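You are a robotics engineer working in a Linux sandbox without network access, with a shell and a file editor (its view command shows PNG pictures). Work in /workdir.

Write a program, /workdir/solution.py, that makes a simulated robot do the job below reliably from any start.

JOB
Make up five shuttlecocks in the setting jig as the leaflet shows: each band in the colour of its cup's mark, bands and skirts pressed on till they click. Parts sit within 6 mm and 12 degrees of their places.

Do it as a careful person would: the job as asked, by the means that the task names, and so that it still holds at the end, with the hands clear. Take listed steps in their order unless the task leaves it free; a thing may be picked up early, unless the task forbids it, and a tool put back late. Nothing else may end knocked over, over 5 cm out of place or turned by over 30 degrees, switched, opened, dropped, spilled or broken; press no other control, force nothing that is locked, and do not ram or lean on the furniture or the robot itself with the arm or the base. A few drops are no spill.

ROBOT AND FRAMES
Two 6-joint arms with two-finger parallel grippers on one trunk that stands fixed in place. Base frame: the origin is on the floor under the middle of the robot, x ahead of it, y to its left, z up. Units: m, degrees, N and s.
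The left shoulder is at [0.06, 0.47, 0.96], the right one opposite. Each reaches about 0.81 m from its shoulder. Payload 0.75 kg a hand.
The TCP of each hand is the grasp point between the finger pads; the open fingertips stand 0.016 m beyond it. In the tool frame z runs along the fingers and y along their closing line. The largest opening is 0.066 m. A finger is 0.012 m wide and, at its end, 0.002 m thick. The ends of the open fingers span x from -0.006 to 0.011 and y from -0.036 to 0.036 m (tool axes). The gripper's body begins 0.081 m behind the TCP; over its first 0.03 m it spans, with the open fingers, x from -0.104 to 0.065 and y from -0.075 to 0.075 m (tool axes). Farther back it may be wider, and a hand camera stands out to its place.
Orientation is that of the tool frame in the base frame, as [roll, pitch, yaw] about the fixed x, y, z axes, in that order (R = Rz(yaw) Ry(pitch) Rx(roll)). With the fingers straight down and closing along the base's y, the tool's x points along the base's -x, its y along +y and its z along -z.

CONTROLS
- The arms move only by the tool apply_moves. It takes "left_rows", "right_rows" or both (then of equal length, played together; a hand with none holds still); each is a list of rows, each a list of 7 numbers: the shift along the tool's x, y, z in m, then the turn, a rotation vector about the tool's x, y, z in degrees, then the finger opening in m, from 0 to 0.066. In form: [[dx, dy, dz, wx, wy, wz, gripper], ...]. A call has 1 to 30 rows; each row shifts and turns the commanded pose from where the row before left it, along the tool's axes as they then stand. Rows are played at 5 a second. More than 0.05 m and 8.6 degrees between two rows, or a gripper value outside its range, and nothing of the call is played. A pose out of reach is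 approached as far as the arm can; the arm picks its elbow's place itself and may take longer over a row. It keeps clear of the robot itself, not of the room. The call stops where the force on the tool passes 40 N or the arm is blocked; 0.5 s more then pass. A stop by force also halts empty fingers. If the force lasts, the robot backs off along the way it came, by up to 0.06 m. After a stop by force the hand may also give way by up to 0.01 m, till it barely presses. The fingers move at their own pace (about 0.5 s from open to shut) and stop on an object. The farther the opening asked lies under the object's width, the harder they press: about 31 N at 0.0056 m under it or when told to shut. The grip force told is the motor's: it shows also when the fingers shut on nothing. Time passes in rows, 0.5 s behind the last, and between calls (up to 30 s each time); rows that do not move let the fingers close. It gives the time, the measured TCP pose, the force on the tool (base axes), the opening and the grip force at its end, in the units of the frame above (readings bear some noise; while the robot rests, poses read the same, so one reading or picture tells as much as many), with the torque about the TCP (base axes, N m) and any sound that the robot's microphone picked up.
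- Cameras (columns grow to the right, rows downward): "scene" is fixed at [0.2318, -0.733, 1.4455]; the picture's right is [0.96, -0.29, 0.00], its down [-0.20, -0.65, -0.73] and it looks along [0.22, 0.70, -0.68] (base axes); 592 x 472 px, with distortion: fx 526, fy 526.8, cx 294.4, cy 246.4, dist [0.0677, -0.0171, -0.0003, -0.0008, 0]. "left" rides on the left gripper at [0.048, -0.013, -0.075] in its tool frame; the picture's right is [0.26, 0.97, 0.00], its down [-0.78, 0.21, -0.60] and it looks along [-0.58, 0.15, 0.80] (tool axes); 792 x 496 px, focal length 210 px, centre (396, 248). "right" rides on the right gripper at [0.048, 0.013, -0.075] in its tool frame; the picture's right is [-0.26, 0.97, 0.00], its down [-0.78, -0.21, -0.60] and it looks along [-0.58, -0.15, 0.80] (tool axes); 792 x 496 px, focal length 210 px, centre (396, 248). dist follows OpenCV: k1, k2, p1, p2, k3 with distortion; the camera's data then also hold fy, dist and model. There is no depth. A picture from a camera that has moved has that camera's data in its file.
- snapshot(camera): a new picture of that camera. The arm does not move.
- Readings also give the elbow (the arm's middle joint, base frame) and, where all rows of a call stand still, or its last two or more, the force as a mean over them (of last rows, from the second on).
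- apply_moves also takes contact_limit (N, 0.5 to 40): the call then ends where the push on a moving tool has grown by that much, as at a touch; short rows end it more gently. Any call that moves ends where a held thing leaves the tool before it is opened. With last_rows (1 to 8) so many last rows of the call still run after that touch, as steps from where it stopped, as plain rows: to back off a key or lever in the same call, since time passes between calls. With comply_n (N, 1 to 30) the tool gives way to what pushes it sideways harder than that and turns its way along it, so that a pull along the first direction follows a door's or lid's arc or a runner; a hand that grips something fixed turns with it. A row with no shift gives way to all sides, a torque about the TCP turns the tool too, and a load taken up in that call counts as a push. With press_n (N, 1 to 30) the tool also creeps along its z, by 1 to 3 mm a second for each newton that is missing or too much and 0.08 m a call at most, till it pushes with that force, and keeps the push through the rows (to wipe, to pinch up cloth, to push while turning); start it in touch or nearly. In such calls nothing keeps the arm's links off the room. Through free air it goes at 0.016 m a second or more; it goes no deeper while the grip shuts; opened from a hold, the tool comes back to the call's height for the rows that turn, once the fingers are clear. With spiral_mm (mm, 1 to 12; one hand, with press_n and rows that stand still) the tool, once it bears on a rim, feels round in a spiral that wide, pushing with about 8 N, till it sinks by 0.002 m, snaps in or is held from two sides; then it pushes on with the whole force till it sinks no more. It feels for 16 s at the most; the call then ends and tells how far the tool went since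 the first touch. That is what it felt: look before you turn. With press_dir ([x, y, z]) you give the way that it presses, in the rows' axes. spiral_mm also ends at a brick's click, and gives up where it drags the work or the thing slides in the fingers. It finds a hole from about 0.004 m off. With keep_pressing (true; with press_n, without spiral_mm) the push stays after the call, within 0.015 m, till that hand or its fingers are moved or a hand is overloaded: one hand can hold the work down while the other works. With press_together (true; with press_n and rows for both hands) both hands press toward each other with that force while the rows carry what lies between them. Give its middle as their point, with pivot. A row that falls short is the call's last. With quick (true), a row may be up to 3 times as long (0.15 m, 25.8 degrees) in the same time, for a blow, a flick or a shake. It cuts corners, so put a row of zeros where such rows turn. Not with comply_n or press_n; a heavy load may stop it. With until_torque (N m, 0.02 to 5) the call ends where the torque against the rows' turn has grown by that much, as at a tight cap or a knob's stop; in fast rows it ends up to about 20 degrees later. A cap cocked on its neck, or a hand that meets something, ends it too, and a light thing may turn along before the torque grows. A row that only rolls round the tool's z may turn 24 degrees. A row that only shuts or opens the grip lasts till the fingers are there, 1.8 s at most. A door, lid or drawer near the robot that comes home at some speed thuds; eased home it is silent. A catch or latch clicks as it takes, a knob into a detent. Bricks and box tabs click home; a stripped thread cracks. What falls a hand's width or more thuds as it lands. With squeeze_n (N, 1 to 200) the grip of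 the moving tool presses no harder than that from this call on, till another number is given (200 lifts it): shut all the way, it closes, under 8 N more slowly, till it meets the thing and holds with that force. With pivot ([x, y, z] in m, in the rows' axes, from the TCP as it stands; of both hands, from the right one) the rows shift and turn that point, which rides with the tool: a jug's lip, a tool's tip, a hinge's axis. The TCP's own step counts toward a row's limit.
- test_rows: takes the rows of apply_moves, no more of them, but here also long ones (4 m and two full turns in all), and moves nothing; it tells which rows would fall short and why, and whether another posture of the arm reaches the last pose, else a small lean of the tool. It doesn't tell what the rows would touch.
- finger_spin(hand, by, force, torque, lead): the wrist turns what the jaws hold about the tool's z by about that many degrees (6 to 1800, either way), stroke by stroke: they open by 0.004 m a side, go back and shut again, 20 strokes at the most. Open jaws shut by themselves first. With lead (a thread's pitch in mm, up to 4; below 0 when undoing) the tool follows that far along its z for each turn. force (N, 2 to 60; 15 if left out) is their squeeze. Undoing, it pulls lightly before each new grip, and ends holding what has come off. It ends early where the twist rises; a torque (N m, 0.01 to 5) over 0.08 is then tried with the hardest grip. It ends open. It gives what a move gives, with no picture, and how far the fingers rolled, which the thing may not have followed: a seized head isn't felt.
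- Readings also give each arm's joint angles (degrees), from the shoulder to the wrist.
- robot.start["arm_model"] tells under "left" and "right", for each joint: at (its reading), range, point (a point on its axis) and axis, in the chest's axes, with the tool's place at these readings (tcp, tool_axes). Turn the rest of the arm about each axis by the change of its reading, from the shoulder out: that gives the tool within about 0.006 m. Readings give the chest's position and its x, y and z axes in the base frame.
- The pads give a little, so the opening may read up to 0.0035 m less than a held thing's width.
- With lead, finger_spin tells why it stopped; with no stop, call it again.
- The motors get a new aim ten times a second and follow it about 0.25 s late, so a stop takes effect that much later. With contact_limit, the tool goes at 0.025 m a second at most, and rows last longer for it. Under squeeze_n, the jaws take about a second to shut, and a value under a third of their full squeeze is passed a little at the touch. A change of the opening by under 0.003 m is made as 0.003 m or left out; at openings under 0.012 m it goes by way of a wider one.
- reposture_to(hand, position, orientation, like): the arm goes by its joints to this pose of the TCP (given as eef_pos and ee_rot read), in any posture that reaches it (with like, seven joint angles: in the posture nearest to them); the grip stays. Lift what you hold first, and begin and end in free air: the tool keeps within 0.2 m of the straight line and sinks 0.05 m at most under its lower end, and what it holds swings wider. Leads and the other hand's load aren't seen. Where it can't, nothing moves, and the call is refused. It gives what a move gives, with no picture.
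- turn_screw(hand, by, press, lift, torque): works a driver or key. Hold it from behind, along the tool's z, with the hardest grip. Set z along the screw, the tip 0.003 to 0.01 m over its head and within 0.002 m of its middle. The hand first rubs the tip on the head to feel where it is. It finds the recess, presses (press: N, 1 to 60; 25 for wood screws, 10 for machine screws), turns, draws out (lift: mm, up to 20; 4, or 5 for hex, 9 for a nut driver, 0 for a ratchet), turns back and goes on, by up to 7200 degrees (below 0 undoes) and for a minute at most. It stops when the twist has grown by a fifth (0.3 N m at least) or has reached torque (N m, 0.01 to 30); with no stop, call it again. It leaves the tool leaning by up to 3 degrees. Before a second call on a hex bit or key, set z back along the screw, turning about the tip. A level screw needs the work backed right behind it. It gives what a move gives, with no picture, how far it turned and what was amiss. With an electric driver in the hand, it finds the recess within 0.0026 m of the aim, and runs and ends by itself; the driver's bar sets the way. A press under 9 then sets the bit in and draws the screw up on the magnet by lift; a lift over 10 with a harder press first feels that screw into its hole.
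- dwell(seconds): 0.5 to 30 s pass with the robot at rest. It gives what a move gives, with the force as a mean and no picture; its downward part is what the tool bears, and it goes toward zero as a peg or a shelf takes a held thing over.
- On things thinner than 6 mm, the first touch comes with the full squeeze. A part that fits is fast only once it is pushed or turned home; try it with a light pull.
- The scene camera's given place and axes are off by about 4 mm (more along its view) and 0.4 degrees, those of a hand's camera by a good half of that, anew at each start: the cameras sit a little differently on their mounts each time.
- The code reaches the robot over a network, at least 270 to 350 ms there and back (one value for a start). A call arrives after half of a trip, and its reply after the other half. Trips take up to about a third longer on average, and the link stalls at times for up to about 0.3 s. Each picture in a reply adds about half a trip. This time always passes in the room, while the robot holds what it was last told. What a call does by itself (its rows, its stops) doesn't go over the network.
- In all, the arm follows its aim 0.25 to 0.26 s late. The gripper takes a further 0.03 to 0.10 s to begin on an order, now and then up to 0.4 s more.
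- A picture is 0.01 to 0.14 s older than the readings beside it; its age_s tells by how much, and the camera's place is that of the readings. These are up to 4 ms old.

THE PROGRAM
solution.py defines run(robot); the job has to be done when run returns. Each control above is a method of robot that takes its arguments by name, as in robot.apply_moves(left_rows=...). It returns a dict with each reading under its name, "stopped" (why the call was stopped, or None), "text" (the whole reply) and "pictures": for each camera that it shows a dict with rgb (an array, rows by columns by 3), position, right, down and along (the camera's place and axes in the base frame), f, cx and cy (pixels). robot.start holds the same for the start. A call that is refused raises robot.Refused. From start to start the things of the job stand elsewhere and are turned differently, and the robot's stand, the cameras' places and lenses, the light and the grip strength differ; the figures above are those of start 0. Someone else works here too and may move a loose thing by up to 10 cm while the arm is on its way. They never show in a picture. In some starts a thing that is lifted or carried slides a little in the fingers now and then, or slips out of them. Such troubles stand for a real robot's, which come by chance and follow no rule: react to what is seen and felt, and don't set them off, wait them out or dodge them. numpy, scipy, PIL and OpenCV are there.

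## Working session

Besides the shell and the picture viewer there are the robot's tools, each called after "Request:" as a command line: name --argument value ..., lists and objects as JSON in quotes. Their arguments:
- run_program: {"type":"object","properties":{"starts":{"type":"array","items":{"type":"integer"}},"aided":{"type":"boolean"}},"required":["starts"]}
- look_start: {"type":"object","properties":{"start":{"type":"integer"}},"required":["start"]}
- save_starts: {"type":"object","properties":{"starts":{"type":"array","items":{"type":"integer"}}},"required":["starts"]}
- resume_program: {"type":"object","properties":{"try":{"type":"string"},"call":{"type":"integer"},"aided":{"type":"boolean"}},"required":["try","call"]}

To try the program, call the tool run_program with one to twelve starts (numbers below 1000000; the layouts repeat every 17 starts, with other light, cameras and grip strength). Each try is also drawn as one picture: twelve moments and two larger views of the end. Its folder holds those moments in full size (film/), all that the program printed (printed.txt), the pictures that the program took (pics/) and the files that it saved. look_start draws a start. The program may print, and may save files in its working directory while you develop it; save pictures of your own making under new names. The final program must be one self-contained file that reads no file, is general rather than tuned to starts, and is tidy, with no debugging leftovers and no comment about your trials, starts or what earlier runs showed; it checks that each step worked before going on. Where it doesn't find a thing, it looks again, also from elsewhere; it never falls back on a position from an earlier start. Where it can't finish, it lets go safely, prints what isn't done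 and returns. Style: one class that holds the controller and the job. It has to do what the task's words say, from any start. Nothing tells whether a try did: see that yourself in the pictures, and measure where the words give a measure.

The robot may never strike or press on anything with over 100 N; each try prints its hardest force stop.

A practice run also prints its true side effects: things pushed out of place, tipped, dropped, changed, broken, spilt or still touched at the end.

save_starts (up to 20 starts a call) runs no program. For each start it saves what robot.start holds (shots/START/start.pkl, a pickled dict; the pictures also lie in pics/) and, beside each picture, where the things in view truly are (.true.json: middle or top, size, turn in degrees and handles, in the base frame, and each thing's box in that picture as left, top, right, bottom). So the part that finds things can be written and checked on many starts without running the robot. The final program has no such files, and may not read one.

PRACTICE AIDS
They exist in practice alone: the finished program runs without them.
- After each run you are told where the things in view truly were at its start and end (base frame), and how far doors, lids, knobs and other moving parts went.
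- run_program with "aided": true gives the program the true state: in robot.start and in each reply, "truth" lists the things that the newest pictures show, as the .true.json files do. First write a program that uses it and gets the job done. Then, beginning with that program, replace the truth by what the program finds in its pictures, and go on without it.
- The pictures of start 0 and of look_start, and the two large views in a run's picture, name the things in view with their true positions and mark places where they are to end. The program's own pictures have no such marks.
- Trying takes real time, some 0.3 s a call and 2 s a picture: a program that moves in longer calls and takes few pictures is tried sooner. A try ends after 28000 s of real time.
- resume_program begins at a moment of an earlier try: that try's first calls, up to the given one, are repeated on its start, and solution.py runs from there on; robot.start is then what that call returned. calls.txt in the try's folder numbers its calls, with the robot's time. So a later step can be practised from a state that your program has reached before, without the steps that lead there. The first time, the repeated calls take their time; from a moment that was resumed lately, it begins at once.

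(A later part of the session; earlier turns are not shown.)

```bash
cd /workdir && cat src/a_geom.py src/b_model.py
```

```text
"""Makes up five shuttlecocks in the setting jig: cork, band, skirt, then the cone.

Lengths are in mm, angles in radians and poses are 4 x 4 matrices, or stacks of them. The job is planned in the
station's frame: its origin lies on the table in line with the cork and band trays, x points to the jig, z up.
"""
import re
from collections import Counter
from contextlib import suppress
from copy import copy
from types import SimpleNamespace

import cv2
import numpy as np
from numpy.linalg import inv as inverse
from scipy.spatial.transform import Rotation

DEG = np.pi / 180
UP = np.array([0., 0., 1.])


# ---------------------------------------------------------------- poses and kinematics

SHOULDER = {'left': np.array([60., 470., 960.]), 'right': np.array([60., -470., 960.])}
UPPER_ARM, FOREARM, HAND = 305.85, 300., 199.7
OPEN = 66.


def turn(vector):
    return cv2.Rodrigues(np.array(vector, float))[0]


def in_plane(first, second, angle):
    axes = np.tile(np.eye(3), (*np.shape(angle), 1, 1))
    axes[..., first, first] = axes[..., second, second] = np.cos(angle)
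    axes[..., second, first], axes[..., first, second] = np.sin(angle), -np.sin(angle)
    return axes


def about_y(angle):
    return in_plane(2, 0, angle)


def about_z(angle):
    return in_plane(0, 1, angle)


def pose(place=(0, 0, 0), axes=np.eye(3)):
    result = np.zeros((*np.broadcast_shapes(np.shape(place)[:-1], axes.shape[:-2]), 4, 4))
    result[..., :3, :3], result[..., :3, 3], result[..., 3, 3] = axes, place, 1
    return result


def apply(frame, points):
    place = frame[..., None, :3, 3] if frame.ndim > 2 else frame[:3, 3]
    return np.asarray(points, float) @ frame[..., :3, :3].swapaxes(-1, -2) + place


def lifted(frame, height):
    return pose(np.multiply.outer(height, UP)) @ frame


def tilt_of(frame):
    return np.arccos(np.clip(frame[2, 2], -1, 1))


def nudge(step):
    """The pose that shifts by step[:3] and turns by the rotation vector step[3:]."""
    return pose(step[:3], turn(step[3:]))


def between(first, second):
    """The shift and the turn from one pose to another, in the axes that both are given in."""
    turned = Rotation.from_matrix(second[:3, :3] @ first[:3, :3].T).as_rotvec()
    return np.r_[second[:3, 3] - first[:3, 3], turned]


def carried_along(frame, before, after):
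    """Moves a frame as a round thing has moved from one pose to another, leaving out any spin about its axis."""
    return pose(after[:3, 3], turn(np.cross(before[:3, 2], after[:3, 2]))) @ pose(-before[:3, 3]) @ frame


def length(vectors):
    return np.linalg.norm(vectors, axis=-1)


def apart(first, second):
    """How far two poses lie from each other as seen from above."""
    return length(first[..., :2, 3] - second[..., :2, 3])


def unit(vectors):
    return vectors / np.maximum(length(vectors), 1e-9)[..., None]


def spread(*sigmas):
    return np.diag(np.square(np.hstack(sigmas), dtype=float))


def lattice(*values):
    """All combinations of the values, one to a row."""
    return np.stack(np.meshgrid(*values, indexing='ij'), -1).reshape(-1, len(values)).astype(float)


def forward(joints):
    """The tool's pose from the shoulder."""
    waist, shoulder, elbow, roll, pitch, spin = np.moveaxis(joints, -1, 0)
    upper = about_z(waist) @ about_y(shoulder)
    fore = upper @ about_y(elbow)
    axes = fore @ about_z(roll) @ about_y(pitch) @ about_z(spin)
    return pose(UPPER_ARM * upper[..., 2] + FOREARM * fore[..., 2] + HAND * axes[..., 2], axes)


def backward(tool):
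    """The joints for a pose from the shoulder; the elbow is never stretched out straight."""
    x, y, z = np.moveaxis(tool[..., :3, 3] - HAND * tool[..., :3, 2], -1, 0)
    cosine = (x * x + y * y + z * z - UPPER_ARM ** 2 - FOREARM ** 2) / (2 * UPPER_ARM * FOREARM)
    elbow = np.arccos(np.clip(cosine, -.9, .975))
    shoulder = np.arctan2(np.hypot(x, y), z) - np.arctan2(FOREARM * np.sin(elbow), UPPER_ARM + FOREARM * np.cos(elbow))
    waist = np.arctan2(y, x)
    rest = about_y(-shoulder - elbow) @ about_z(-waist) @ tool[..., :3, :3]
    roll, pitch = np.arctan2(rest[..., 1, 2], rest[..., 0, 2]), np.arccos(np.clip(rest[..., 2, 2], -1, 1))
    rest = about_y(-pitch) @ about_z(-roll) @ rest
    return np.stack([waist, shoulder, elbow, roll, pitch, np.arctan2(rest[..., 1, 0], rest[..., 0, 0])], -1)


def weight_on(joints):
    """How much of the arm's weight each joint bears, on a scale of about one."""
    _, upper, elbow, roll, pitch, _ = np.moveaxis(joints, -1, 0)
    sine, cosine = np.sin(upper + elbow), np.cos(upper + elbow)
    fore = .7 * sine + .2 * (sine * np.cos(pitch) + cosine * np.cos(roll) * np.sin(pitch))
    return np.stack([0 * fore, np.sin(upper) + fore, fore, -sine * np.sin(roll) * np.sin(pitch),
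                     cosine * np.sin(pitch) + sine * np.cos(roll) * np.cos(pitch), 0 * fore], -1)


# ---------------------------------------------------------------- what the station, the parts and the hand are like

def circles(profile, count=32):
    """Points round the z axis at each (radius, height) of a profile."""
    angles = np.arange(count) * 2 * np.pi / count
    radius, height = np.array(profile, float).T[..., None]
    return np.stack([radius * np.cos(angles), radius * np.sin(angles), height + 0 * angles], -1).reshape(-1, 3)


def walk(corners, stride):
    """Points along a line through the corners, at most a stride apart."""
    return np.concatenate([np.linspace(start, end, int(length(np.subtract(end, start)) / stride) + 2)[:-1]
                           for start, end in zip(corners, corners[1:])] + [corners[-1:]])


def revolved(*profile):
    """Points all over a round thing."""
    return circles(walk(profile, 2), int(3 * max(profile)[0]))


def loft(stride, *sections):
    """Points all over a block that runs through rectangles, each given as (z, x from, x to, y from, y to)."""
    points, levels = [], walk(sections, 1.3 * stride)
    for number, (z, *sides) in enumerate(levels):
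        xs, ys = (np.linspace(low, high, int((high - low) / stride) + 2) for low, high in (sides[:2], sides[2:]))
        ends = number in (0, len(levels) - 1)
        points += [lattice(xs, ys, z)] if ends else [lattice(xs, sides[2:], z), lattice(sides[:2], ys, z)]
    return np.concatenate(points)


TABLE_HEIGHT = 740.
# The job's things lie between the table's edge and the end of the arms' reach, and no farther to the side than this.
NEAR_EDGE, FAR_END, HALF_WIDTH = -85, 415, 480
CUPS = [(130, y) for y in (188, 104, 20, -64, -148)]
CUP = revolved((0, 8), (13.3, 8), (13.3, 22.8), (17.5, 22.8))
COLOURS = ('red', 'green', 'blue')
# Plates: middle, half size, height of the top and of the edge that faces a camera, colour, colour around.
PLATES = [((130, 20), (39.9, 199.9), 6.1, 4.6, 'pale', 'table'), ((0, 120), (24, 125), 4, .3, 'tray', 'table'),
          ((0, -170), (24, 125), 4, .3, 'tray', 'table'), ((110, 350), (114, 66), 4, .3, 'tray', 'table')]
MARKS = [((x + side, y), (6.9, 19.9), 6.9, 6.9, 'mark', 'pale') for x, y in CUPS for side in (29, -29)]
JIG = lattice((90, 170), (-180, 220), (0, 8))
FLOOR = lattice(NEAR_EDGE - np.arange(0, 500, 50), np.arange(-900, 901, 50), 0)
LEAFLET = np.array([(0, -210, 0), (0, 210, 0), (148, 210, 257), (148, -210, 257), (200, 210, 0), (200, -210, 0)], float)

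# A part has a kind, a colour if it is a band, a pose, and a cup once it is fitted.
# The parts are round, and profiles give (radius, height) from a part's foot up.
# size: how large it is; bulk: the height of its widest part.
# colour: the layer that it shows in; where rings and fills name none, it is a band's own colour.
# lying: the tilts at which it may come to rest; laid: those at which it is laid down on purpose.
# pieces: the convex pieces that make its outline, each with how far its colour goes inward; slop: how ragged that is.
# rings: circles on it, as radius (below zero round a hole), height, both layers, depth, slop and shading.
# fills: for each of its colours, circles that lie well within that colour.
# blur: the shift and the degrees by which the hand's camera can misjudge it between the fingers.
# seats: its places on the tray; holder: their shape. Its foot is at seated there and at fitted in the jig, and from
# entry above that it has to be in line.
KINDS = {
    'cork': SimpleNamespace(
        shape=revolved((0, 0), (4, 0), (11, 5.5), (13, 12), (13, 17), (12, 22.6), (0, 22.6)),
        height=22.6, size=26., bulk=12., lying=(25, 48, 70, 90, 115, 150, 180), laid=(88, 112),
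        colour='cork', slop=.3, blur=(1.4, 4),
        pieces=[(6, [(4, -1.5), (8.3, .9), (11, 3.9), (12.4, 6.9), (13, 10.9), (13, 16.7), (11.7, 22)])],
        rings=[(11.4, 22, 'tan', 'not tan', 5, .8, -1), (-6, 22, 'tan', 'dark', 5, .1, 0)],
        fills={'white': [(4, 1), (8, 3.5), (10.5, 8), (11.5, 13), (11.5, 17)], 'tan': [(3, 22), (7.5, 22), (9.5, 22)]},
        seats=[(0, y) for y in (216, 168, 120, 72, 24)], holder=revolved((0, 6), (12, 6), (12, 11), (14.5, 11)),
        seated=6., fitted=8.4, entry=10.),
    'band': SimpleNamespace(
        shape=revolved((13, 0), (13, 5.7)),
        height=5.7, size=24., bulk=3., lying=(18, 40, 74, 90), laid=(74,), colour='mark', blur=(3.5, 12),
        pieces=[], rings=[(12.5, 2.85, None, None, 3, .2, 0)], fills={None: [(12.5, 2), (12.5, 3.7)]},
        seats=[(0, y) for y in (-74, -122, -170, -218, -266)], holder=revolved((0, 19), (10, 19), (10, 16), (13, 16)),
        seated=16., fitted=25., entry=6.),
    'skirt': SimpleNamespace(
        shape=revolved((0, 0), (5.5, 0), (5.5, 5.2), (12.8, 5.2), (32, 63), (30, 67)),
        height=67., size=60., bulk=52., lying=(20, 50, 72, 95, 180), laid=(72,), colour='pale', slop=.8, blur=(.5, 1),
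        pieces=[(20, [(12.8, 5.2), (31.2, 55), (33, 64), (31, 67)])],
        rings=[(14.5, 18, 'thread', 'thread', 3, .1, 0), (18.25, 30.2, 'thread', 'thread', 3, .1, 0)],
        fills={'pale': [(8, 7), (21, 42), (24, 49), (27, 56), (28, 62)]},
        seats=[(65, 308), (155, 308), (20, 392), (110, 392), (200, 392)],
        holder=revolved((0, 7), (8, 7), (8, 12), (15, 12)), seated=7., fitted=25.6, entry=5.2),
    'cone': SimpleNamespace(
        shape=revolved((0, 0), (14, 0), (18.4, 15), (3.6, 15), (3.6, 50), (8.3, 50), (8.3, 69.5), (0, 69.5)),
        height=69.5, size=48., bulk=12., lying=(74, 101), laid=(101,), colour='orange', slop=.2, blur=(5, 4),
        pieces=[(18, [(14, 0), (18.4, 15)]), (4, [(3.6, 15), (3.6, 50)]), (8, [(8.3, 50), (8.3, 69.5)])], rings=[],
        fills={'orange': [(10, 3), (15, 12), (7, 14), (1, 25), (1, 42), (6, 54), (6, 66)]},
        seats=[], holder=None, seated=0., fitted=42., entry=11.)}
# A skirt's vanes, which hide its threads, reach from the first of these circles to the second.
VANES = ((21, 38), (31, 66))
# The leaflet's order: the first shuttlecock on its own, then the other four, one kind of part after the other.
# The tall parts begin at the end that is farthest from where they are kept.
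STEPS = [(kind, 0) for kind in KINDS]
STEPS += [(kind, 5 - cup if kind == 'skirt' else cup) for kind in KINDS for cup in range(1, 5)]

# Hues as log(G / R) + log(B / G) j, counted from the table's, and how far they may stray.
HUES = {'table': (0, .2), 'tray': (.5j, .35), 'pale': (-.29 + .24j, .22), 'red': (-1.6 + .25j, .9),
        'green': (.7 - .4j, .65), 'blue': (.45 + .9j, .6), 'orange': (-1.1 - .8j, .8), 'tan': (-.55 - .05j, .3)}
LAYERS = [*HUES, 'mark', 'white', 'cork', 'dark', 'thread']

HAND_CAMERA = {'left': pose((47.6, -12.25, -74.87), about_z(-14.83 * DEG) @ about_y(-36.63 * DEG) @ about_z(90 * DEG)),
               'right': pose((47.58, 11.98, -74.36), about_z(14.84 * DEG) @ about_y(-36.63 * DEG) @ about_z(90 * DEG))}
# The finger on the tool's +y side, counted from its pad: its crisp edges, and the corners of a hull round it.
FINGER_EDGES = [((-2.9, .27, 12.65), (-23.03, 5.79, -43.85), 24), ((5.1, .03, 16.11), (.55, -.03, 16.02), 4),
                ((15.74, 17.85, -21.53), (8.83, 3.84, 11.83), 16)]
FINGER_HULL = np.array([(-2, 0, 16), (8, 0, 16), (8, 2.1, 16), (-2, 2.1, 16), (-26, 6.4, -51), (29, 6, -51),
                        (17, 20, -25), (-15, 27, -40), (19, 27, -38)], float)
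FINGERTIPS = np.array([2.8, 0, 16])
FINGER_ROOT = lattice((-27, 29), (6, 27), (-48, -74))
PALM = lattice((-116, 25), (-100, 100), (-74, -110))
FINGER = loft(6, (16, -2, 8, 0, 2), (-40, -22, 26, 5, 27), (-74, -27, 29, 6, 27))
BODY = np.concatenate([loft(10, (-74, -41, 27, -77, 77), (-110, -41, 27, -77, 77)),
                       loft(10, (-70, 27, 66, -25, 25), (-111, 27, 66, -25, 25)),
                       loft(10, (-90, -116, -41, -23, 23), (-140, -116, -41, -23, 23)),
                       loft(16, (-110, -35, 35, -35, 35), (-230, -35, 35, -35, 35))])


def hand_shape(opening):
    finger = FINGER + (0, opening / 2, 0)
    return np.concatenate([finger, finger * (1, -1, 1), BODY])


def hand_hulls(opening):
    """What its own camera sees of a hand."""
    return [PALM] + [(hull + (0, opening / 2, 0)) * (1, side, 1)
                     for hull in (FINGER_HULL, FINGER_ROOT) for side in (1, -1)]


def layer(name):
    """The index of a colour layer of a picture; 'not red' stands for all that isn't red."""
    return LAYERS.index(name[4:]) + len(LAYERS) if name.startswith('not ') else LAYERS.index(name)


def station_edges():
    """Points along the plates' edges: x, y, both heights, outward direction, depth of the plate, both layers."""
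    rows = []
    for middle, half, top, facing, inside, outside in PLATES + MARKS:
        for out in np.array([(1, 0), (-1, 0), (0, 1), (0, -1)]):
            along = abs(out[::-1])
            count = int(along @ half)
            for part in (np.arange(count) + 1) / (count + 1) * 2 - 1:
                rows.append([*(middle + (out + part * along) * half), top, facing, *out, abs(out) @ half,
                             layer(inside), layer(outside)])
    return np.array(rows)


STATION_EDGES = station_edges()
```

```bash
cd /workdir && cat src/c_vision.py src/d_plan.py
```

```text
# ---------------------------------------------------------------- pictures

def hues(rgb):
    red, green, blue = cv2.split(np.log(rgb + np.float32(4)))
    return green - red + 1j * (blue - green)


def resembles(name, hue):
    centre, stray = HUES[name]
    return np.clip(2 - 2 / stray * abs(hue - centre), 0, 1)


def tinged(name, hue, behind):
    """How surely a hue is that of a thin line of colour which has blurred with what lies behind it."""
    toward = HUES[name][0] - behind
    green, blue = np.exp(toward.real), np.exp(toward.real + toward.imag)
    mixed = (hue - behind) * np.maximum(np.maximum(green, blue), 1) / (green - 1 + 1j * (blue - green) + 1e-6)
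    return np.clip(10 * (mixed.real - 2 * abs(mixed.imag)) - 1, 0, 1)


def develop(picture, table=None):
    """Turns a picture into a pinhole view with soft colour layers; table is the table's hue and light, if known."""
    focal = np.array([picture['f'], picture.get('fy', picture['f'])])
    centre = np.array([picture['cx'], picture['cy']]) - .5
    rgb = np.asarray(picture['rgb'], np.float32)
    if 'dist' in picture:
        lens = np.array([[focal[0], 0, centre[0]], [0, focal[1], centre[1]], [0, 0, 1]])
        rgb = cv2.undistort(rgb, lens, np.array(picture['dist'], float))
    rgb = cv2.GaussianBlur(rgb, (0, 0), .8)
    hue = hues(rgb)
    bare = (hue.real - hue.imag > .25) & (hue.real > 0) & (hue.imag < .1) & (rgb[..., 1] > 45)
    if table:
        bare &= abs(hue - table[0]) < .15
    if bare.sum() > 3000:
        real, imaginary, green = (float(np.median(channel[bare][::7])) for channel in (hue.real, hue.imag, rgb[..., 1]))
        table = complex(real, imaginary), green
    table = table or (.29 - .24j, 120.)
    hue, behind = hue - table[0], hues(cv2.medianBlur(np.uint8(rgb + .5), 9)) - table[0]
    light = np.maximum(np.maximum(rgb[..., 0], rgb[..., 1]), rgb[..., 2]) / table[1]
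    lit, dim = (np.clip((light - least) / .15, 0, 1) for least in (.25, .1))
    maps = {name: resembles(name, hue) * (dim if name in COLOURS else lit) for name in HUES}
    maps.update({name: np.maximum(maps[name], tinged(name, hue, behind) * lit) for name in COLOURS})
    maps['mark'] = np.maximum(np.maximum(maps['red'], maps['green']), maps['blue'])
    warm_glare = (rgb[..., 0] > 238) & (rgb[..., 2] < rgb[..., 1] - 12)
    maps['tan'] = np.maximum(maps['tan'], warm_glare & (maps['orange'] < .5))
    maps['cork'] = np.minimum(maps['pale'] + maps['tan'] + (rgb.min(2) > 225), 1)
    maps['white'] = (maps['cork'] - maps['tan']) * np.clip((light - .7) / .25, 0, 1)
    maps['dark'] = np.clip((.65 - light) / .15, 0, 1)
    maps['thread'] = np.minimum(light / 2, 1)
    return SimpleNamespace(rgb=rgb, layers=np.array([np.uint8(255 * maps[name]) for name in LAYERS]), table=table,
                           focal=focal, centre=centre, clear=np.pad(np.ones(np.subtract(light.shape, 2), np.uint8), 1))


def project(view, points):
    """The pixels of points that are given in the camera's frame."""
    return points[..., :2] / np.maximum(points[..., 2:], 1.) * view.focal + view.centre


def fill_hull(mask, pixels, value=1):
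    corners = cv2.convexHull(np.round(np.clip(pixels, -9000, 9000) * 8).astype(np.int32))
    cv2.fillConvexPoly(mask, corners, value, cv2.LINE_8, 3)


def covered(view, clouds):
    """A view in which nothing is looked for within the hulls of these sets of points."""
    mask = np.zeros_like(view.clear)
    for points in clouds:
        points = apply(inverse(view.pose), points)
        if points[:, 2].max() > 5:
            fill_hull(mask, project(view, points[points[:, 2] > 5]))
    return SimpleNamespace(**{**vars(view), 'clear': view.clear & ~cv2.dilate(mask, np.ones((5, 5), np.uint8))})


def cells(view, pixels):
    return tuple(np.clip(pixels[..., 1 - axis] + .5, 0, view.clear.shape[axis] - 1).astype(int) for axis in (0, 1))


def visible(view, pixels):
    return view.clear[cells(view, pixels)]


def share(view, pixels, layers):
    """How far the pixels belong to the given layers; zero outside the picture and where it is covered."""
    row, column = cells(view, pixels)
    return abs((layers >= len(LAYERS)) - view.layers[layers % len(LAYERS), row, column] / 255) * view.clear[row, column]


def pixels_of(view, points):
    """The pixels of points that are given in the station's frame."""
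    return project(view, apply(inverse(view.pose), points))


def sample(image, pixels):
    return cv2.remap(image, pixels.astype(np.float32), None, cv2.INTER_LINEAR, borderMode=cv2.BORDER_REPLICATE)


def pixel_motion(view, frame, points):
    """The pixels of points that ride on a frame, and how they move when that frame is nudged."""
    seen = apply(frame, points)
    depth = np.maximum(seen[:, 2], 1.)[:, None, None]
    shift = (frame[:2, :3] - seen[:, :2, None] / depth * frame[2, :3]) * view.focal[:, None] / depth
    return project(view, seen), np.concatenate([shift, np.cross(points[:, None], shift)], 2)


def edge_set(view, frame, points, along, inside, outside, depth=50., slop=.1, shaded=0):
    """Describes the edge points that lie in the picture; seen along an edge, its inside is to the right.

    depth tells how far the inside colour goes on and slop how well the edge is known, both in mm. shaded is 1
    where shadows may fall outside the edge, and -1 where they may lie inside it.
    """
    pixels, motion = pixel_motion(view, frame, points)
    distance = apply(frame, points)[:, 2]
    keep = (distance > 20) & (abs(pixels - view.centre) < view.centre + 20).all(1)
    normal = unit(np.einsum('nij,nj->ni', motion[:, :, :3], along)[:, ::-1] * (1, -1))
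    scale = view.focal[0] / np.maximum(distance, 1)
    fields = dict(inside=inside, outside=outside, depth=depth * scale, sigma=np.hypot(.6, slop * scale), shaded=shaded)
    return SimpleNamespace(points=points[keep], pixels=pixels[keep], motion=motion[keep], normal=normal[keep],
                           **{name: np.broadcast_to(value, keep.shape)[keep] for name, value in fields.items()})


def margins(edges, most=2.5):
    """How far to both sides of the edges their colours are judged."""
    rings = np.isin(edges.outside, [layer(colour) for colour in COLOURS])
    return np.where(rings, edges.depth + 1.5, np.clip(edges.depth, 1.5, most))[:, None] * edges.normal


def agreement(view, pixels, out, inside, outside):
    """How well the colours either side of the pixels suit an edge.

    A cork also stands out by being brighter, and a band is a line of colour. A thread is brighter than both its
    sides, or darker where they glare.
    """
    inner, outer = share(view, pixels - out, inside), share(view, pixels + out, outside)
    lines, bright = inside == outside, np.isin(inside, [layer('cork'), layer('tan')])
    if not (lines | bright).any():
        return inner * outer
    within, upon, without = (share(view, pixels + side * out, layer('thread')) for side in (-1, 0, 1))
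    glare = np.minimum(within, without)
    thread = np.clip(12 * np.maximum(upon - np.maximum(within, without), (glare > .7) * (glare - upon)), 0, 1)
    band = share(view, pixels, inside) * (1 - outer) * (1 - inner / 2)
    cork = inner * np.maximum(outer, np.clip(9.3 - 10 * without / (within + 1e-3), 0, 1))
    suits = np.select([inside == layer('thread'), lines, bright], [thread, band, cork], inner * outer)
    return suits * (within * without > 0)


def find_edges(view, edges, reach):
    """How many pixels outward each edge truly lies, and whether it was found."""
    rings = (edges.inside == edges.outside) & (edges.inside != layer('thread'))
    reach += int(edges.depth[rings].max(initial=0))
    steps = np.arange(-reach - 4, reach + 4.1, .5)
    line = edges.pixels[:, None] + steps[:, None] * edges.normal[:, None]
    aside = edges.normal[:, None, ::-1] * (1., -1.)
    each, index = np.arange(len(line)), np.arange(8, len(steps) - 8)
    match = agreement(view, line[:, index], margins(edges)[:, None], edges.inside[:, None], edges.outside[:, None])
    nearest = index[(match - .01 * abs(steps[index])).argmax(1)]
    match = match * (abs(index - nearest[:, None]) < 10)
    at = np.clip(np.round(match @ index / np.maximum(match.sum(1), 1e-6)).astype(int), index[0], index[-1])
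    found = match[each, at - index[0]] > .4
    if rings.all():
        near = abs(steps - steps[at, None]) <= edges.depth[:, None] + 2
        colour = sample(view.layers[edges.inside[0]], line) * near
        return colour @ steps / (colour.sum(1) + 1e-6), found & (visible(view, line) >= near).all(1)
    colours = sample(view.rgb, line) + sample(view.rgb, line + aside) + sample(view.rgb, line - aside)
    within, without = colours[each, at - 5], colours[each, at + 5]
    shadow = unit(np.where(edges.shaded[:, None] > 0, without, within)) * abs(edges.shaded[:, None])
    contrast = without - within
    contrast = contrast - shadow * (contrast * shadow).sum(1, keepdims=True)
    level = np.einsum('nsc,nc->ns', colours, contrast)
    slope = np.pad(level[:, 4:] - level[:, :-4], ((0, 0), (2, 2)))
    threads, level = edges.inside == layer('thread'), colours.sum(2)
    slope[threads, 3:-3] = abs(2 * level[:, 3:-3] - level[:, 6:] - level[:, :-6])[threads]
    at = np.where(abs(np.arange(len(steps)) - at[:, None]) <= 4, slope, -np.inf).argmax(1)
    before, peak, after = slope[each, at - 1], slope[each, at], slope[each, at + 1]
    found &= (peak >= before) & (peak >= after) & (edges.depth > 3)
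    return steps[at] + np.clip(.25 * (before - after) / np.minimum(before - 2 * peak + after, -1e-6), -.5, .5), found


def rough_fit(sights, doubt, outline):
    """Searches the likely nudges of a frame for the one that puts the right colours on both sides of its edges."""
    random = np.random.default_rng(0)
    step, scatter, weight = np.zeros(6), doubt, inverse(doubt)
    for count, margin in ((2500, 10), (800, 7), (600, 5), (500, 4), (500, 3)):
        sets = [outline(view, frame @ nudge(step)) for view, frame in sights]
        motion = np.concatenate([edges.motion for edges in sets] or [[]])
        if not len(motion) or np.percentile(np.einsum('nij,jk,nik->n', motion, doubt, motion), 80) ** .5 < .6 * margin:
            continue
        some = slice(None, None, 1 + len(motion) // 350)
        tries = random.standard_normal((count, 6)) @ np.linalg.cholesky(scatter).T
        tries[0] = 0
        score = -.5 * ((tries + step) @ weight * (tries + step)).sum(1)
        for (view, _), edges in zip(sights, sets):
            pixels = edges.pixels[some] + np.tensordot(tries, edges.motion[some], (1, 2))
            out = margins(edges, margin)[some]
            score += agreement(view, pixels, out, edges.inside[some], edges.outside[some]).sum(1)
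        best = tries[np.argsort(-score)[:25]]
        step, scatter = step + best[0], (best - best[0]).T @ (best - best[0]) / len(best) + .003 * doubt
    return step


def fit(sights, doubt, outline):
    """Finds the nudge that lays an outline onto pictures, and the doubt that is left about it.

    Each sight is a view together with the pose that the outline's frame is believed to have in its camera. Of the
    outline's points that the views ought to have shown, hits were found; quality is their share.
    """
    step, weight = rough_fit(sights, doubt, outline), inverse(doubt)
    for reach in (5, 3, 2, 2):
        table = []
        for view, frame in sights:
            edges = outline(view, frame @ nudge(step))
            if len(edges.pixels) >= 5:
                offset, found = find_edges(view, edges, reach)
                rows = np.c_[np.einsum('ni,nij->nj', edges.normal, edges.motion), offset] / edges.sigma[:, None]
                expected = np.maximum(found | (edges.depth > 3), .3 * (edges.inside == edges.outside))
                table.append(np.c_[rows, found, visible(view, edges.pixels) * expected])
        if not table:
            return SimpleNamespace(step=np.zeros(6), doubt=doubt, hits=0, shown=0, quality=0.)
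        table, change = np.concatenate(table), np.zeros(6)
        rows, (offset, found, shown) = table[:, :6], table[:, 6:].T
        for width in (reach, reach, 1.5, 1., .8, .8):
            trust = found / (1 + ((offset - rows @ change) / width) ** 2)
            known = rows.T @ (rows * trust[:, None]) + weight
            change = np.linalg.solve(known, rows.T @ (trust * offset) - weight @ step)
        step = step + change
    hits, shown = int(found @ (abs(offset - rows @ change) < 1.5)), shown.sum()
    return SimpleNamespace(step=step, doubt=inverse(known), hits=hits, shown=int(shown), quality=hits / (shown + 5))


def likeness(views, outline, places):
    """For poses that lie close together: how much of the outline is borne out."""
    borne, shown = np.zeros((2, len(places)))
    for view in views:
        frames = inverse(view.pose) @ places
        edges = outline(view, frames[len(frames) // 2])
        pixels, out = project(view, apply(frames, edges.points)), margins(edges, 7)
        borne += agreement(view, pixels, out, edges.inside, edges.outside).sum(1)
        shown += (visible(view, pixels + out) & visible(view, pixels - out)).sum(1)
    return borne / (.6 * shown + .4 * shown.max() + 10)


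def filling(views, kind, colour, places):
    """By how much the views speak for a part's colours being all over it at each pose, from -1 to 1.

    Pale pixels speak for nothing where the station is pale anyway. A cork shows its colours only on their own sides.
    """
    votes, count = np.zeros(len(places)), 1e-6
    for name, profile in KINDS[kind].fills.items():
        points = circles(profile, 32 if kind == 'band' else 14)
        outward = unit(points * UP if name == 'tan' else (points - KINDS[kind].bulk * UP) * (1, 1, .7))
        for view in views:
            pixels = project(view, apply(inverse(view.pose) @ places, points))
            sight = view.pose[:3, 3] - places[0, :3, 3]
            facing = (outward @ (unit(sight) @ places[0, :3, :3]) > .15) | (kind != 'cork')
            weight = view.focal[0] / length(sight) * facing
            vote = 2 * share(view, pixels, layer(name or colour)) - visible(view, pixels)
            if name in ('white', 'pale'):
                vote = np.minimum(vote, view.plain[cells(view, pixels)])
            votes, count = votes + vote @ weight, count + weight.sum()
    return votes / count


def station_outline(tool):
    """The station's edges as they ride on a frame whose pose in the station is believed to be tool."""
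    def outline(view, frame):
        eye = tool @ inverse(frame)
        ends = [project(view, apply(inverse(eye), STATION_EDGES[:, :3] + STATION_EDGES[:, [5, 4, 4]] * (way, -way, 0)))
                for way in (1, -1)]
        table = STATION_EDGES[np.arange(len(STATION_EDGES)) * .618034 % 1 < length(ends[0] - ends[1]) / 5]
        facing = ((eye[:2, 3] - table[:, :2]) * table[:, 4:6]).sum(1) > 0
        side = facing & (table[:, 2] != table[:, 3])
        points = np.c_[table[:, :2], np.where(facing, table[:, 3], table[:, 2])]
        out = np.c_[table[:, 4:6], np.zeros(len(table))]
        slant = length(np.cross(unit(eye[:3, 3] - points), out))
        return edge_set(view, frame, apply(inverse(tool), points), np.cross(out, UP) @ tool[:3, :3],
                        *table[:, 7:].T.astype(int), table[:, 6] * slant, np.where(side, 1., .3), np.where(side, -1, 1))
    return outline


def finger_outline(opening):
    """The fingers' edges as they ride on the tool."""
    points, along = [], []
    for side in (1, -1):
        for start, end, count in FINGER_EDGES:
            points += list((np.linspace(start, end, count) + (0, opening / 2, 0)) * (1, side, 1))
            along += count * [np.subtract(start, end) * (1, side, 1) * side]
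    points, along = np.array(points), np.array(along)
    return lambda view, frame: edge_set(view, frame, points, along, layer('dark'), layer('not dark'))


def part_outline(kind, colour=None, floor=-1.):
    """The edges and lines that a part shows above a height, as they ride on its own frame."""
    model = KINDS[kind]
    pieces = [(circles(profile), depth) for depth, profile in model.pieces]

    def outline(view, frame):
        hulls, rows, eye = [], [], inverse(frame)[:3, 3]
        for points, depth in pieces:
            pixels = project(view, apply(frame, points))
            order = cv2.convexHull(pixels.astype(np.float32), returnPoints=False)[:, 0]
            order = np.r_[order, order[0]]
            hulls.append((points[order], pixels[order], depth))
        for points, pixels, depth in hulls:
            walked = np.r_[0, np.cumsum(length(np.diff(pixels, axis=0)) + 1e-6)]
            stops = np.linspace(0, walked[-1], int(np.clip(walked[-1] / 2.5, 4, 120)), endpoint=False)
            spots = np.transpose([np.interp(stops, walked, column) for column in points.T])
            keep, seen = spots[:, 2] > floor, project(view, apply(frame, spots))
            for _, corners, _ in hulls:
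                if corners is not pixels:
                    normals = unit(np.diff(corners, axis=0)[:, ::-1] * (1, -1))
                    keep &= (seen @ normals.T - (corners[1:] * normals).sum(1)).max(1) > 3
            along = np.diff(points, axis=0)[np.searchsorted(walked, stops, 'right') - 1]
            look = layer(model.colour), layer('not ' + model.colour), depth, model.slop, 0
            rows.append(np.c_[spots, along, np.tile(look, (len(spots), 1))][keep])
        for radius, height, inside, outside, *look in model.rings:
            sight = eye - height * UP
            if inside == 'tan' and unit(sight)[2] < .25 or inside == 'thread' and length(sight) > view.focal[0]:
                continue
            spots = circles([(radius, height)], int(np.clip(3.5 * abs(radius) * view.focal[0] / length(sight), 4, 72)))
            if inside == 'thread':
                below, above = (length((spots + (eye - spots) * (level - height) / max(sight[2], 1))[:, :2]) < within
                                for within, level in VANES)
                spots = spots[below == above]
            look = layer(inside or colour), layer(outside or colour), *look
            rows.append(np.c_[spots, np.sign(radius) * np.cross(spots, UP), np.tile(look, (len(spots), 1))])
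        rows = np.concatenate(rows)
        return edge_set(view, frame, rows[:, :3], rows[:, 3:6], *rows[:, 6:8].T.astype(int), *rows[:, 8:].T)
    return outline


# ---------------------------------------------------------------- heights, grasps and postures

# Height maps have square cells this wide; GROUND holds their places on the table.
CELL = 2
GROUND = lattice(np.arange(-160, 700, CELL), np.arange(-720, 720, CELL), 0).reshape(-1, 1440 // CELL, 3)
# Where there may be room to put a part down: between the trays and the jig, and to the jig's right.
SPARE_SPOTS = np.r_[lattice(57, np.arange(-400, 260, 25)), lattice((140, 220), (-240, -310, -380))]
# The arms work within these joint angles, well away from their stops and from a straight elbow or wrist.
LOWEST, HIGHEST = np.array([(-130, -20, 27, -100, 22, -160), (130, 79.5, 138, 100, 118, 160)]) * DEG
# No command goes past these.
STOPS = np.array([(-170, -40, 20, -170, 21.5, -170), (170, 81, 150, 170, 122, 170)]) * DEG
# The travel that the shoulder has to have left for pressing.
RESERVE = 3 * DEG
SPINS = pose(axes=about_z(np.arange(0, 360, 12) * DEG))
# Prices weigh one way of doing a thing against another: one more putting down, going into the jig with a steep
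# grasp, and coming within a margin of a thing, by more than an overlap in height.
RELAY_PRICE, STEEP_PRICE = 4., 12.
MARGINS = ((2, 3.5, np.inf), (2, 1.5, 30), (6, 1.5, 3), (12, 1.5, 1))


def under(points):
    """The cells of a height map that lie under points."""
    return tuple(np.clip((points[..., axis] - GROUND[0, 0, axis]) / CELL + .5, 0, GROUND.shape[axis] - 1).astype(int)
                 for axis in (0, 1))


def heaped(heights, clouds):
    """A height map with sets of points added to it."""
    heights = heights.copy()
    for points in clouds:
        np.maximum.at(heights, under(points), points[:, 2])
    return heights


def widened(image, by):
    return cv2.dilate(image, cv2.getStructuringElement(cv2.MORPH_ELLIPSE, (2 * (by // CELL) + 1,) * 2))


def with_margins(heights):
    return [widened(heights, margin) for margin, *_ in MARGINS]


def gap(heights, points):
    """How far points can sink before one of them meets a height map."""
    return (points[..., 2] - heights[under(points)]).min(-1)


def station_heights():
    heights = np.zeros(GROUND.shape[:2], np.float32)
    for middle, half, top, *_ in PLATES:
        heights[(abs(GROUND[..., :2] - middle) <= half).all(-1)] = top + 2
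    return heaped(heights, [CUP + (*cup, 0) for cup in CUPS]
                  + [kind.holder + (*seat, 0) for kind in KINDS.values() for seat in kind.seats])


def in_jig(kind, cup):
    return pose((*CUPS[cup], KINDS[kind].fitted))


def seats_for(kind):
    return [pose((*seat, KINDS[kind].seated)) for seat in KINDS[kind].seats]


def body(part):
    return apply(part.pose, KINDS[part.kind].shape)


def middle(part):
    return apply(part.pose, KINDS[part.kind].bulk * UP)


def resting(heights, kind, spots, axes):
    """The poses of a part that is turned this way and let down with its middle over each spot."""
    places = pose(np.c_[spots, np.zeros(len(spots))], axes) @ pose(-KINDS[kind].bulk * UP)
    return lifted(places, -gap(heights, apply(places, KINDS[kind].shape[::7])))


def sits(part, place):
    """Whether a part is at a place, by a good margin."""
    half = KINDS[part.kind].height / 2 * UP
    return length(apply(part.pose, half) - apply(place, half)) < 4.2 and tilt_of(inverse(place) @ part.pose) < 10 * DEG


def strays(part):
    """Whether a part is off its tray's seats."""
    return not any(sits(part, seat) for seat in seats_for(part.kind))


def upended(kind, place):
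    return place @ pose(KINDS[kind].height * UP, about_y(np.pi))


def settled(heights, seats, kind, place):
    """Rounds a measured pose off to a seat or to standing on either end, where it is close to that."""
    if tilt_of(place) > 120 * DEG:
        return upended(kind, settled(heights, seats, kind, upended(kind, place)))
    centre = place @ pose(KINDS[kind].bulk * UP)
    within, lean_on_seat, lean = (4, 20, 12) if kind == 'band' else (2.5, 6, 6)
    seats = [seat for seat in seats if apart(seat, centre) < within]
    if tilt_of(place) > (lean_on_seat if seats else lean) * DEG:
        return place
    upright = seats[0] if seats else resting(heights, kind, centre[None, :2, 3], np.eye(3))[0]
    return upright if abs(upright[2, 3] - place[2, 3]) < 4 else place


def nuisance(part, place):
    """The price of leaving a part at a place to have it out of the way; that is far from where it is, and in no cup."""
    if apart(place, part.pose) > 80 and abs(place[0, 3] - CUPS[0][0]) > 5:
        return 600 / length(place[:2, 3] - np.mean(CUPS, 0))
    return np.inf


def wobble(height, axes, shifts, turns):
    """The doubt about a part that may be shifted and turned along these axes about a point of its own axis."""
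    effect = np.kron(np.eye(2), axes)
    effect[:3] += np.cross(height * UP, effect[3:], axisb=0, axisc=0)
    return effect @ spread(shifts, np.multiply(turns, DEG)) @ effect.T


def contact(degrees, height, depth, width, opening, shift=0., aside=0., ride=0., steepest=35, extra=0):
    """A way for the fingers to meet a part across its axis, with the tool leaning from that axis by so many degrees.

    They meet it at a height of its axis and at a depth along the tool, where it has a width. They come in from aside
    with an opening; held is the part's pose in the tool. A tapered part rides up by so much for each mm that the
    fingers shut beyond that width.
    """
    tilt, aside = degrees * DEG, aside if degrees < 0 else -aside
    held = pose((FINGERTIPS[0] + shift * np.sin(tilt), 0, depth)) @ inverse(pose(height * UP, about_y(np.pi - tilt)))
    hand = np.r_[hand_shape(opening), hand_shape(min(width + 9, OPEN))[:2 * len(FINGER)] + aside * held[:3, 0]]
    price = extra + min((degrees / 30) ** 2, 1.1 + abs(degrees) / 100)
    return SimpleNamespace(held=held, height=height, width=width, opening=opening, aside=aside, hand=hand,
                           ride=ride, price=price, steep=abs(degrees) > steepest)


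def grasp(kind, degrees):
    """Where a part is held: near its top, or at its foot if the tool comes from that end.

    The fingertips end just short of a band's foot: lower they would bear on the cork, higher they would lose the band.
    """
    if kind == 'cork':
        return contact(degrees, 20.5, 13, 24, 38, shift=3) if abs(degrees) < 35 else contact(degrees, 14, 10, 25, 44)
    if kind == 'band':
        end = np.sign(90 - abs(degrees))
        height = 2.85 + end * np.interp(abs(np.sin(degrees * DEG)), (0, .5, .75, 1), (1.1, 1.75, 1.5, .3))
        return contact(degrees, height, 13, 26.5, 38, shift=4 * end)
    if abs(degrees) > 110:
        return contact(degrees, 10, 10, 29, 50) if kind == 'skirt' else contact(degrees, 11, 10, 35, 52)
    if kind == 'skirt':
        return contact(degrees, 64, 7, 61, OPEN, aside=17 * (abs(degrees) < 50), ride=4, steepest=45)
    return contact(degrees, 62, 11, 16, 40, steepest=50)


TILTS = [0] + [side * degrees for degrees in (8, 15, 21, 27, 33, 40, 48, 56, 70, 85, 100, 117, 132, 146, 160)
               for side in (1, -1)]
GRASPS = {kind: [grasp(kind, degrees) for degrees in TILTS] for kind in KINDS}
# A cork that lies on a rim leaves room only for the very tips.
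GRASPS['cork'] += [contact(degrees, 15, 14.5, 25, 40, extra=6) for degrees in TILTS if 35 < abs(degrees) < 110]
# A lying cone can also be taken by its neck, which stands clear of the table.
GRASPS['cone'] += [contact(degrees, 33, 12, 7, 20) for degrees in TILTS if 50 < abs(degrees) < 125]
# The fingertips press a band on its upper edge, and a skirt from within its rim; they leave 9 mm wider than the width.
PRESSES = {'band': [contact(degrees, 5.7, 16, 26, 23, shift=8) for degrees in TILTS if abs(degrees) < 45],
           'skirt': [contact(degrees, 67, -4, 15, 40) for degrees in TILTS if abs(degrees) < 50]}


def strain(joints):
    """How awkward postures are, such as with the wrist low over the robot's base; infinite where an arm isn't to go."""
    room = np.minimum(joints - LOWEST, HIGHEST - joints).min(-1)
    _, _, elbow, roll, _, spin = np.moveaxis(joints / DEG, -1, 0)
    price = (38 / elbow) ** 4 + (roll / 50) ** 2 + (spin / 90) ** 2 + .4 * np.exp(-abs(room) / (4 * DEG))
    wrist = forward(joints) @ (0, 0, -HAND, 1)
    return np.where(room > 0, price + 8 * ((wrist[..., 0] < 175) & (wrist[..., 2] < 5)), np.inf)


FULL_JIG = [apply(in_jig(kind, cup), KINDS[kind].shape) for kind, cup in STEPS]
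```

```bash
cd /workdir/dev && cat h1.py && cat x_base.py && cat x6.py && ls *.py | tr '\n' ' '
```

```text
from lib import *
ims=[]
for a in sys.argv[1:]:
    run,ns=a.split(':');L=looks(run)
    for n in ns.split(','):
        l=next(l for l in L if l['n']>=int(n) and l.get('load'));v=getview(l);T=l['pose']@inverse(l['camera'])@l['held']
        ims.append(overlay(v,T,l['load']['kind'],l['load']['colour'],400,'%s %d'%(run[-3:],l['n'])))
mont(ims,'/workdir/pics/a.png',3)


import pickle, time, traceback, resource
from PIL import Image
np.set_printoptions(suppress=True, linewidth=250, precision=1)
class Spy:
    def __init__(s, robot):
        s.r = robot; s.start = robot.start; s.Refused = robot.Refused; s.n = 0; s.truth = robot.start.get('truth'); s.pic = None
    def __getattr__(s, k):
        f = getattr(s.r, k)
        def g(**kw):
            s.n += 1
            r = f(**kw)
            if r.get('truth'): s.truth = r['truth']
            if k == 'snapshot':
                s.pic = {a: b for a, b in r['pictures'][kw['camera']].items() if a != 'rgb'}
                Image.fromarray(np.uint8(r['pictures'][kw['camera']]['rgb'])).save('p%04d.jpg' % s.n, quality=96, subsampling=0)
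            return r
        return g
LAST = [None]; FITS = []; _fit = fit
def fit(*a):
    LAST[0] = _fit(*a); FITS.append(LAST[0]); return LAST[0]
def brief(T): return '%s/%.0f' % (T[:3, 3], tilt_of(T) / DEG)
class X(ShuttleJob):
    def __init__(s, robot):
        s.log = []; s.txt = open('log.txt', 'w'); s.tag = ''; s.t0 = time.time()
        super().__init__(Spy(robot))
    def say(s, *a):
        print('[%d]' % s.robot.n, *a, file=s.txt, flush=True)
    def note(s, reply):
        s.reply = reply
        ex = [l[:200] for l in reply['text'].split('\n') if l and not l.startswith(('left_', 'right_', 'clock', 'chest', 'left joints allow', 'right joints allow', 'stops so far'))]
        if s.robot.n and (ex or reply['stopped']): s.say('TEXT', reply['stopped'] and 'STOP', ex)
        return super().note(reply)
    def force(s, arm): return np.array(s.reply[arm.name + '_wrist_force']) @ about_z(arm.joints[0])
    def follow(s, arm, legs, pace):
        r = super().follow(arm, legs, pace); Z = about_z(arm.joints[0])
        s.say('go', arm.name[0], 'at', s.tool(arm)[:3, 3], 'err', between(s.tool(arm, legs[-1][-1]), s.tool(arm))[:3] @ Z, 'top %.0f' % s.tool(arm, np.concatenate(legs))[:, 2, 3].max(), 'w %.1f' % arm.width)
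        return r
    def grip(s, arm, opening, **kw):
        r = super().grip(arm, opening, **kw)
        s.say('grip', arm.name[0], '%.0f' % opening, 'w %.1f' % arm.width, s.reply[arm.name + '_grasp_force'], 'at', s.tool(arm)[:3, 3])
        return r
    def scene(s):
        v = super().scene(); s.log.append(dict(kind='scene', n=s.robot.n, pic=s.robot.pic, pose=v.pose, truth=s.robot.truth, tag=s.tag)); return v
    def look(s, arm):
        T0 = s.tool(arm)
        v = super().look(arm); m = LAST[0]; e = between(T0, s.tool(arm)); Z = about_z(arm.joints[0]); v.n = s.robot.n
        s.say('look', arm.name[0], s.tag, 'innov', e[:3] @ Z, e[3:] @ Z / DEG, m.hits, '%.2f' % m.quality)
        s.log.append(dict(kind='look', hand=arm.name, tag=s.tag, n=s.robot.n, pic=s.robot.pic, q=arm.joints, pose=v.pose, camera=arm.camera, T0=T0, hits=m.hits, quality=m.quality, width=arm.width, truth=s.robot.truth, station=s.station, errors=arm.errors, table=v.table,
                          held=arm.held if arm.load else None, load=arm.load and dict(vars(arm.load)), parts=[dict(vars(p)) for p in s.parts], leaflet=s.leaflet))
        return v
    def push_step(s, arm, goal, push=0.):
        s.most = max(getattr(s, 'most', 0), push); r = super().push_step(arm, goal, push); Z = about_z(arm.joints[0])
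        s.say('push', '%.0f' % push, 'z %.1f' % s.tool(arm)[2, 3], 'err', between(goal, s.tool(arm))[:3] @ Z, 'F', s.force(arm).round(), 'w %.1f' % arm.width)
        return r
    def true_of(s, part):
        if not hasattr(s, 'org'): s.org = np.r_[np.round((s.station[:2, 3] - (35, 0)) / 50) * 50 + (35, 0), 740]
        c = apply(part.pose, KINDS[part.kind].height / 2 * UP)
        T = [(np.array(t['centre']) * 1000 - s.org - c, t.get('tilt', 0)) for t in s.robot.truth or [] if part.kind in t['name'] and 'centre' in t]
        if not T: return ''
        d, t = min(T, key=lambda x: length(x[0])); return 'true %s/%d' % (d, t) if length(d) < 40 else ''
    def survey(s, views):
        s.tag = 'survey'; s.say('SURVEY'); s.quiet = True
        super().survey(views); s.quiet = False
        s.say('STOCK', 'missing', list(s.missing().elements()), [(p.kind, brief(p.pose), s.true_of(p)) for p in s.loose() if not any(np.allclose(p.pose, q) for q in seats_for(p.kind))])
    def refine(s, views, part, *a):
        b = part.pose; m = super().refine(views, part, *a)
        if not s.quiet and m.shown: s.say('refine', part.kind, brief(b), 'step', m.step[:3], m.step[3:5] / DEG, 'q %.2f/%d' % (m.quality, m.shown), s.true_of(part))
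        return m
    def pick(s, arm, part, grasp, tool):
        s.tag = part.kind + ' pick'; s.say('PICK', arm.name, part.kind, part.colour or '', brief(part.pose), 'grasp %.0f' % (180 - tilt_of(grasp.held) / DEG), 'q', (s.joints_for(arm, tool) / DEG).round())
        r = super().pick(arm, part, grasp, tool)
        if not r: s.say('PICK FAILED')
        return r
    def check_load(s, arm):
        h = arm.held; del FITS[:]; r = super().check_load(arm); m = max(FITS[-3:-1], key=lambda m: m.hits); m = FITS[-1] if FITS[-1].hits > 1.3 * m.hits and FITS[-1].quality > LIKELY else m
        before = s.true_of(SimpleNamespace(kind=arm.load.kind, pose=s.tool(arm) @ h))
        s.say('LOAD', apply(nudge(m.step), arm.grasp.height * UP) - arm.grasp.height * UP, m.step[3:5] / DEG, 'q %.2f' % m.quality, 'w %.1f' % arm.width, before, ('' if np.allclose(arm.held[:3, :3], h[:3, :3]) else 'SLID ') + s.true_of(SimpleNamespace(kind=arm.load.kind, pose=s.tool(arm) @ arm.held)))
        return r
    def inspect(s, views):
        q = s.quiet; s.quiet = False; r = super().inspect(views); s.quiet = q
        if not r: s.say('NOTE inspection failed')
        return r
    def press_home(s, part, cup):
        s.tag = 'press'; r = super().press_home(part, cup); arm = [a for a in s.arms if not a.parked]
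        if arm: s.robot.snapshot(camera=arm[0].name); s.say('HOME', arm[0].name[0].upper() + '%.0f' % (180 - tilt_of(s.tool(arm[0])) / DEG), 'ok' if r else 'FAILED', s.true_of(SimpleNamespace(kind=part.kind, pose=in_jig(part.kind, cup))))
        return r
    def press(s, arm, goal, *a):
        s.most = 0; n = s.robot.n; r = super().press(arm, goal, *a); s.say('PRESS' if arm.load else 'PRESS TIPS', s.robot.n - n, 'calls', 'above %.1f' % r, 'push', s.most, 'click', s.clicked, 'w %.1f' % arm.width); return r
    def put(s, arm, place, cup=None):
        part = arm.load; s.tag = part.kind + ' put'; s.say('PUT', cup, brief(place), 'q', (s.joints_for(arm, place @ inverse(arm.held)) / DEG).round())
        r = super().put(arm, place, cup); s.say('PUT', 'ok' if r else 'FAILED', s.true_of(SimpleNamespace(kind=part.kind, pose=place)) if part.kind != 'band' else ''); return r
    def main(s):
        try: s.go()
        except Exception as e: print(repr(e)); s.say(traceback.format_exc())
        pickle.dump(s.log, open('log.pkl', 'wb')); print('calls', s.robot.n, 'clock', s.reply['clock'], 'cpu %.0f real %.0f' % (time.process_time(), time.time() - s.t0), 'MB', resource.getrusage(0).ru_maxrss // 1000)
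class X1(X):
    def go(s):
        try: s.work()
        finally: s.finish()
def run(robot): X1(robot).main()
b1.py b2.py b3.py b4.py b5.py b5c.py b6.py b7.py b8.py ba.py ba2.py base.py c1.py c2.py cam.py carve.py cases.py cv.py d1.py d2.py d3.py e1.py ed.py em.py fing.py g1.py h1.py h2.py h3.py h4.py h5.py i1.py j1.py j2.py j3.py j4.py j5.py k1.py k2.py k3.py k4.py k5.py k6.py kin.py lib.py m1.py mont.py near.py ov.py p1.py p2.py p3.py p4.py pic.py pp.py q.py reg.py s1.py s2.py s3.py s4.py s5.py s6.py s7.py show.py sk.py st.py t1.py t2.py t3.py t4.py t5.py t6.py t7.py t8.py v1.py v2.py w1.py x1.py x10.py x11.py x12.py x13.py x14.py x2.py x3.py x4.py x5.py x6.py x7.py x8.py x9.py x_base.py z.py 
```

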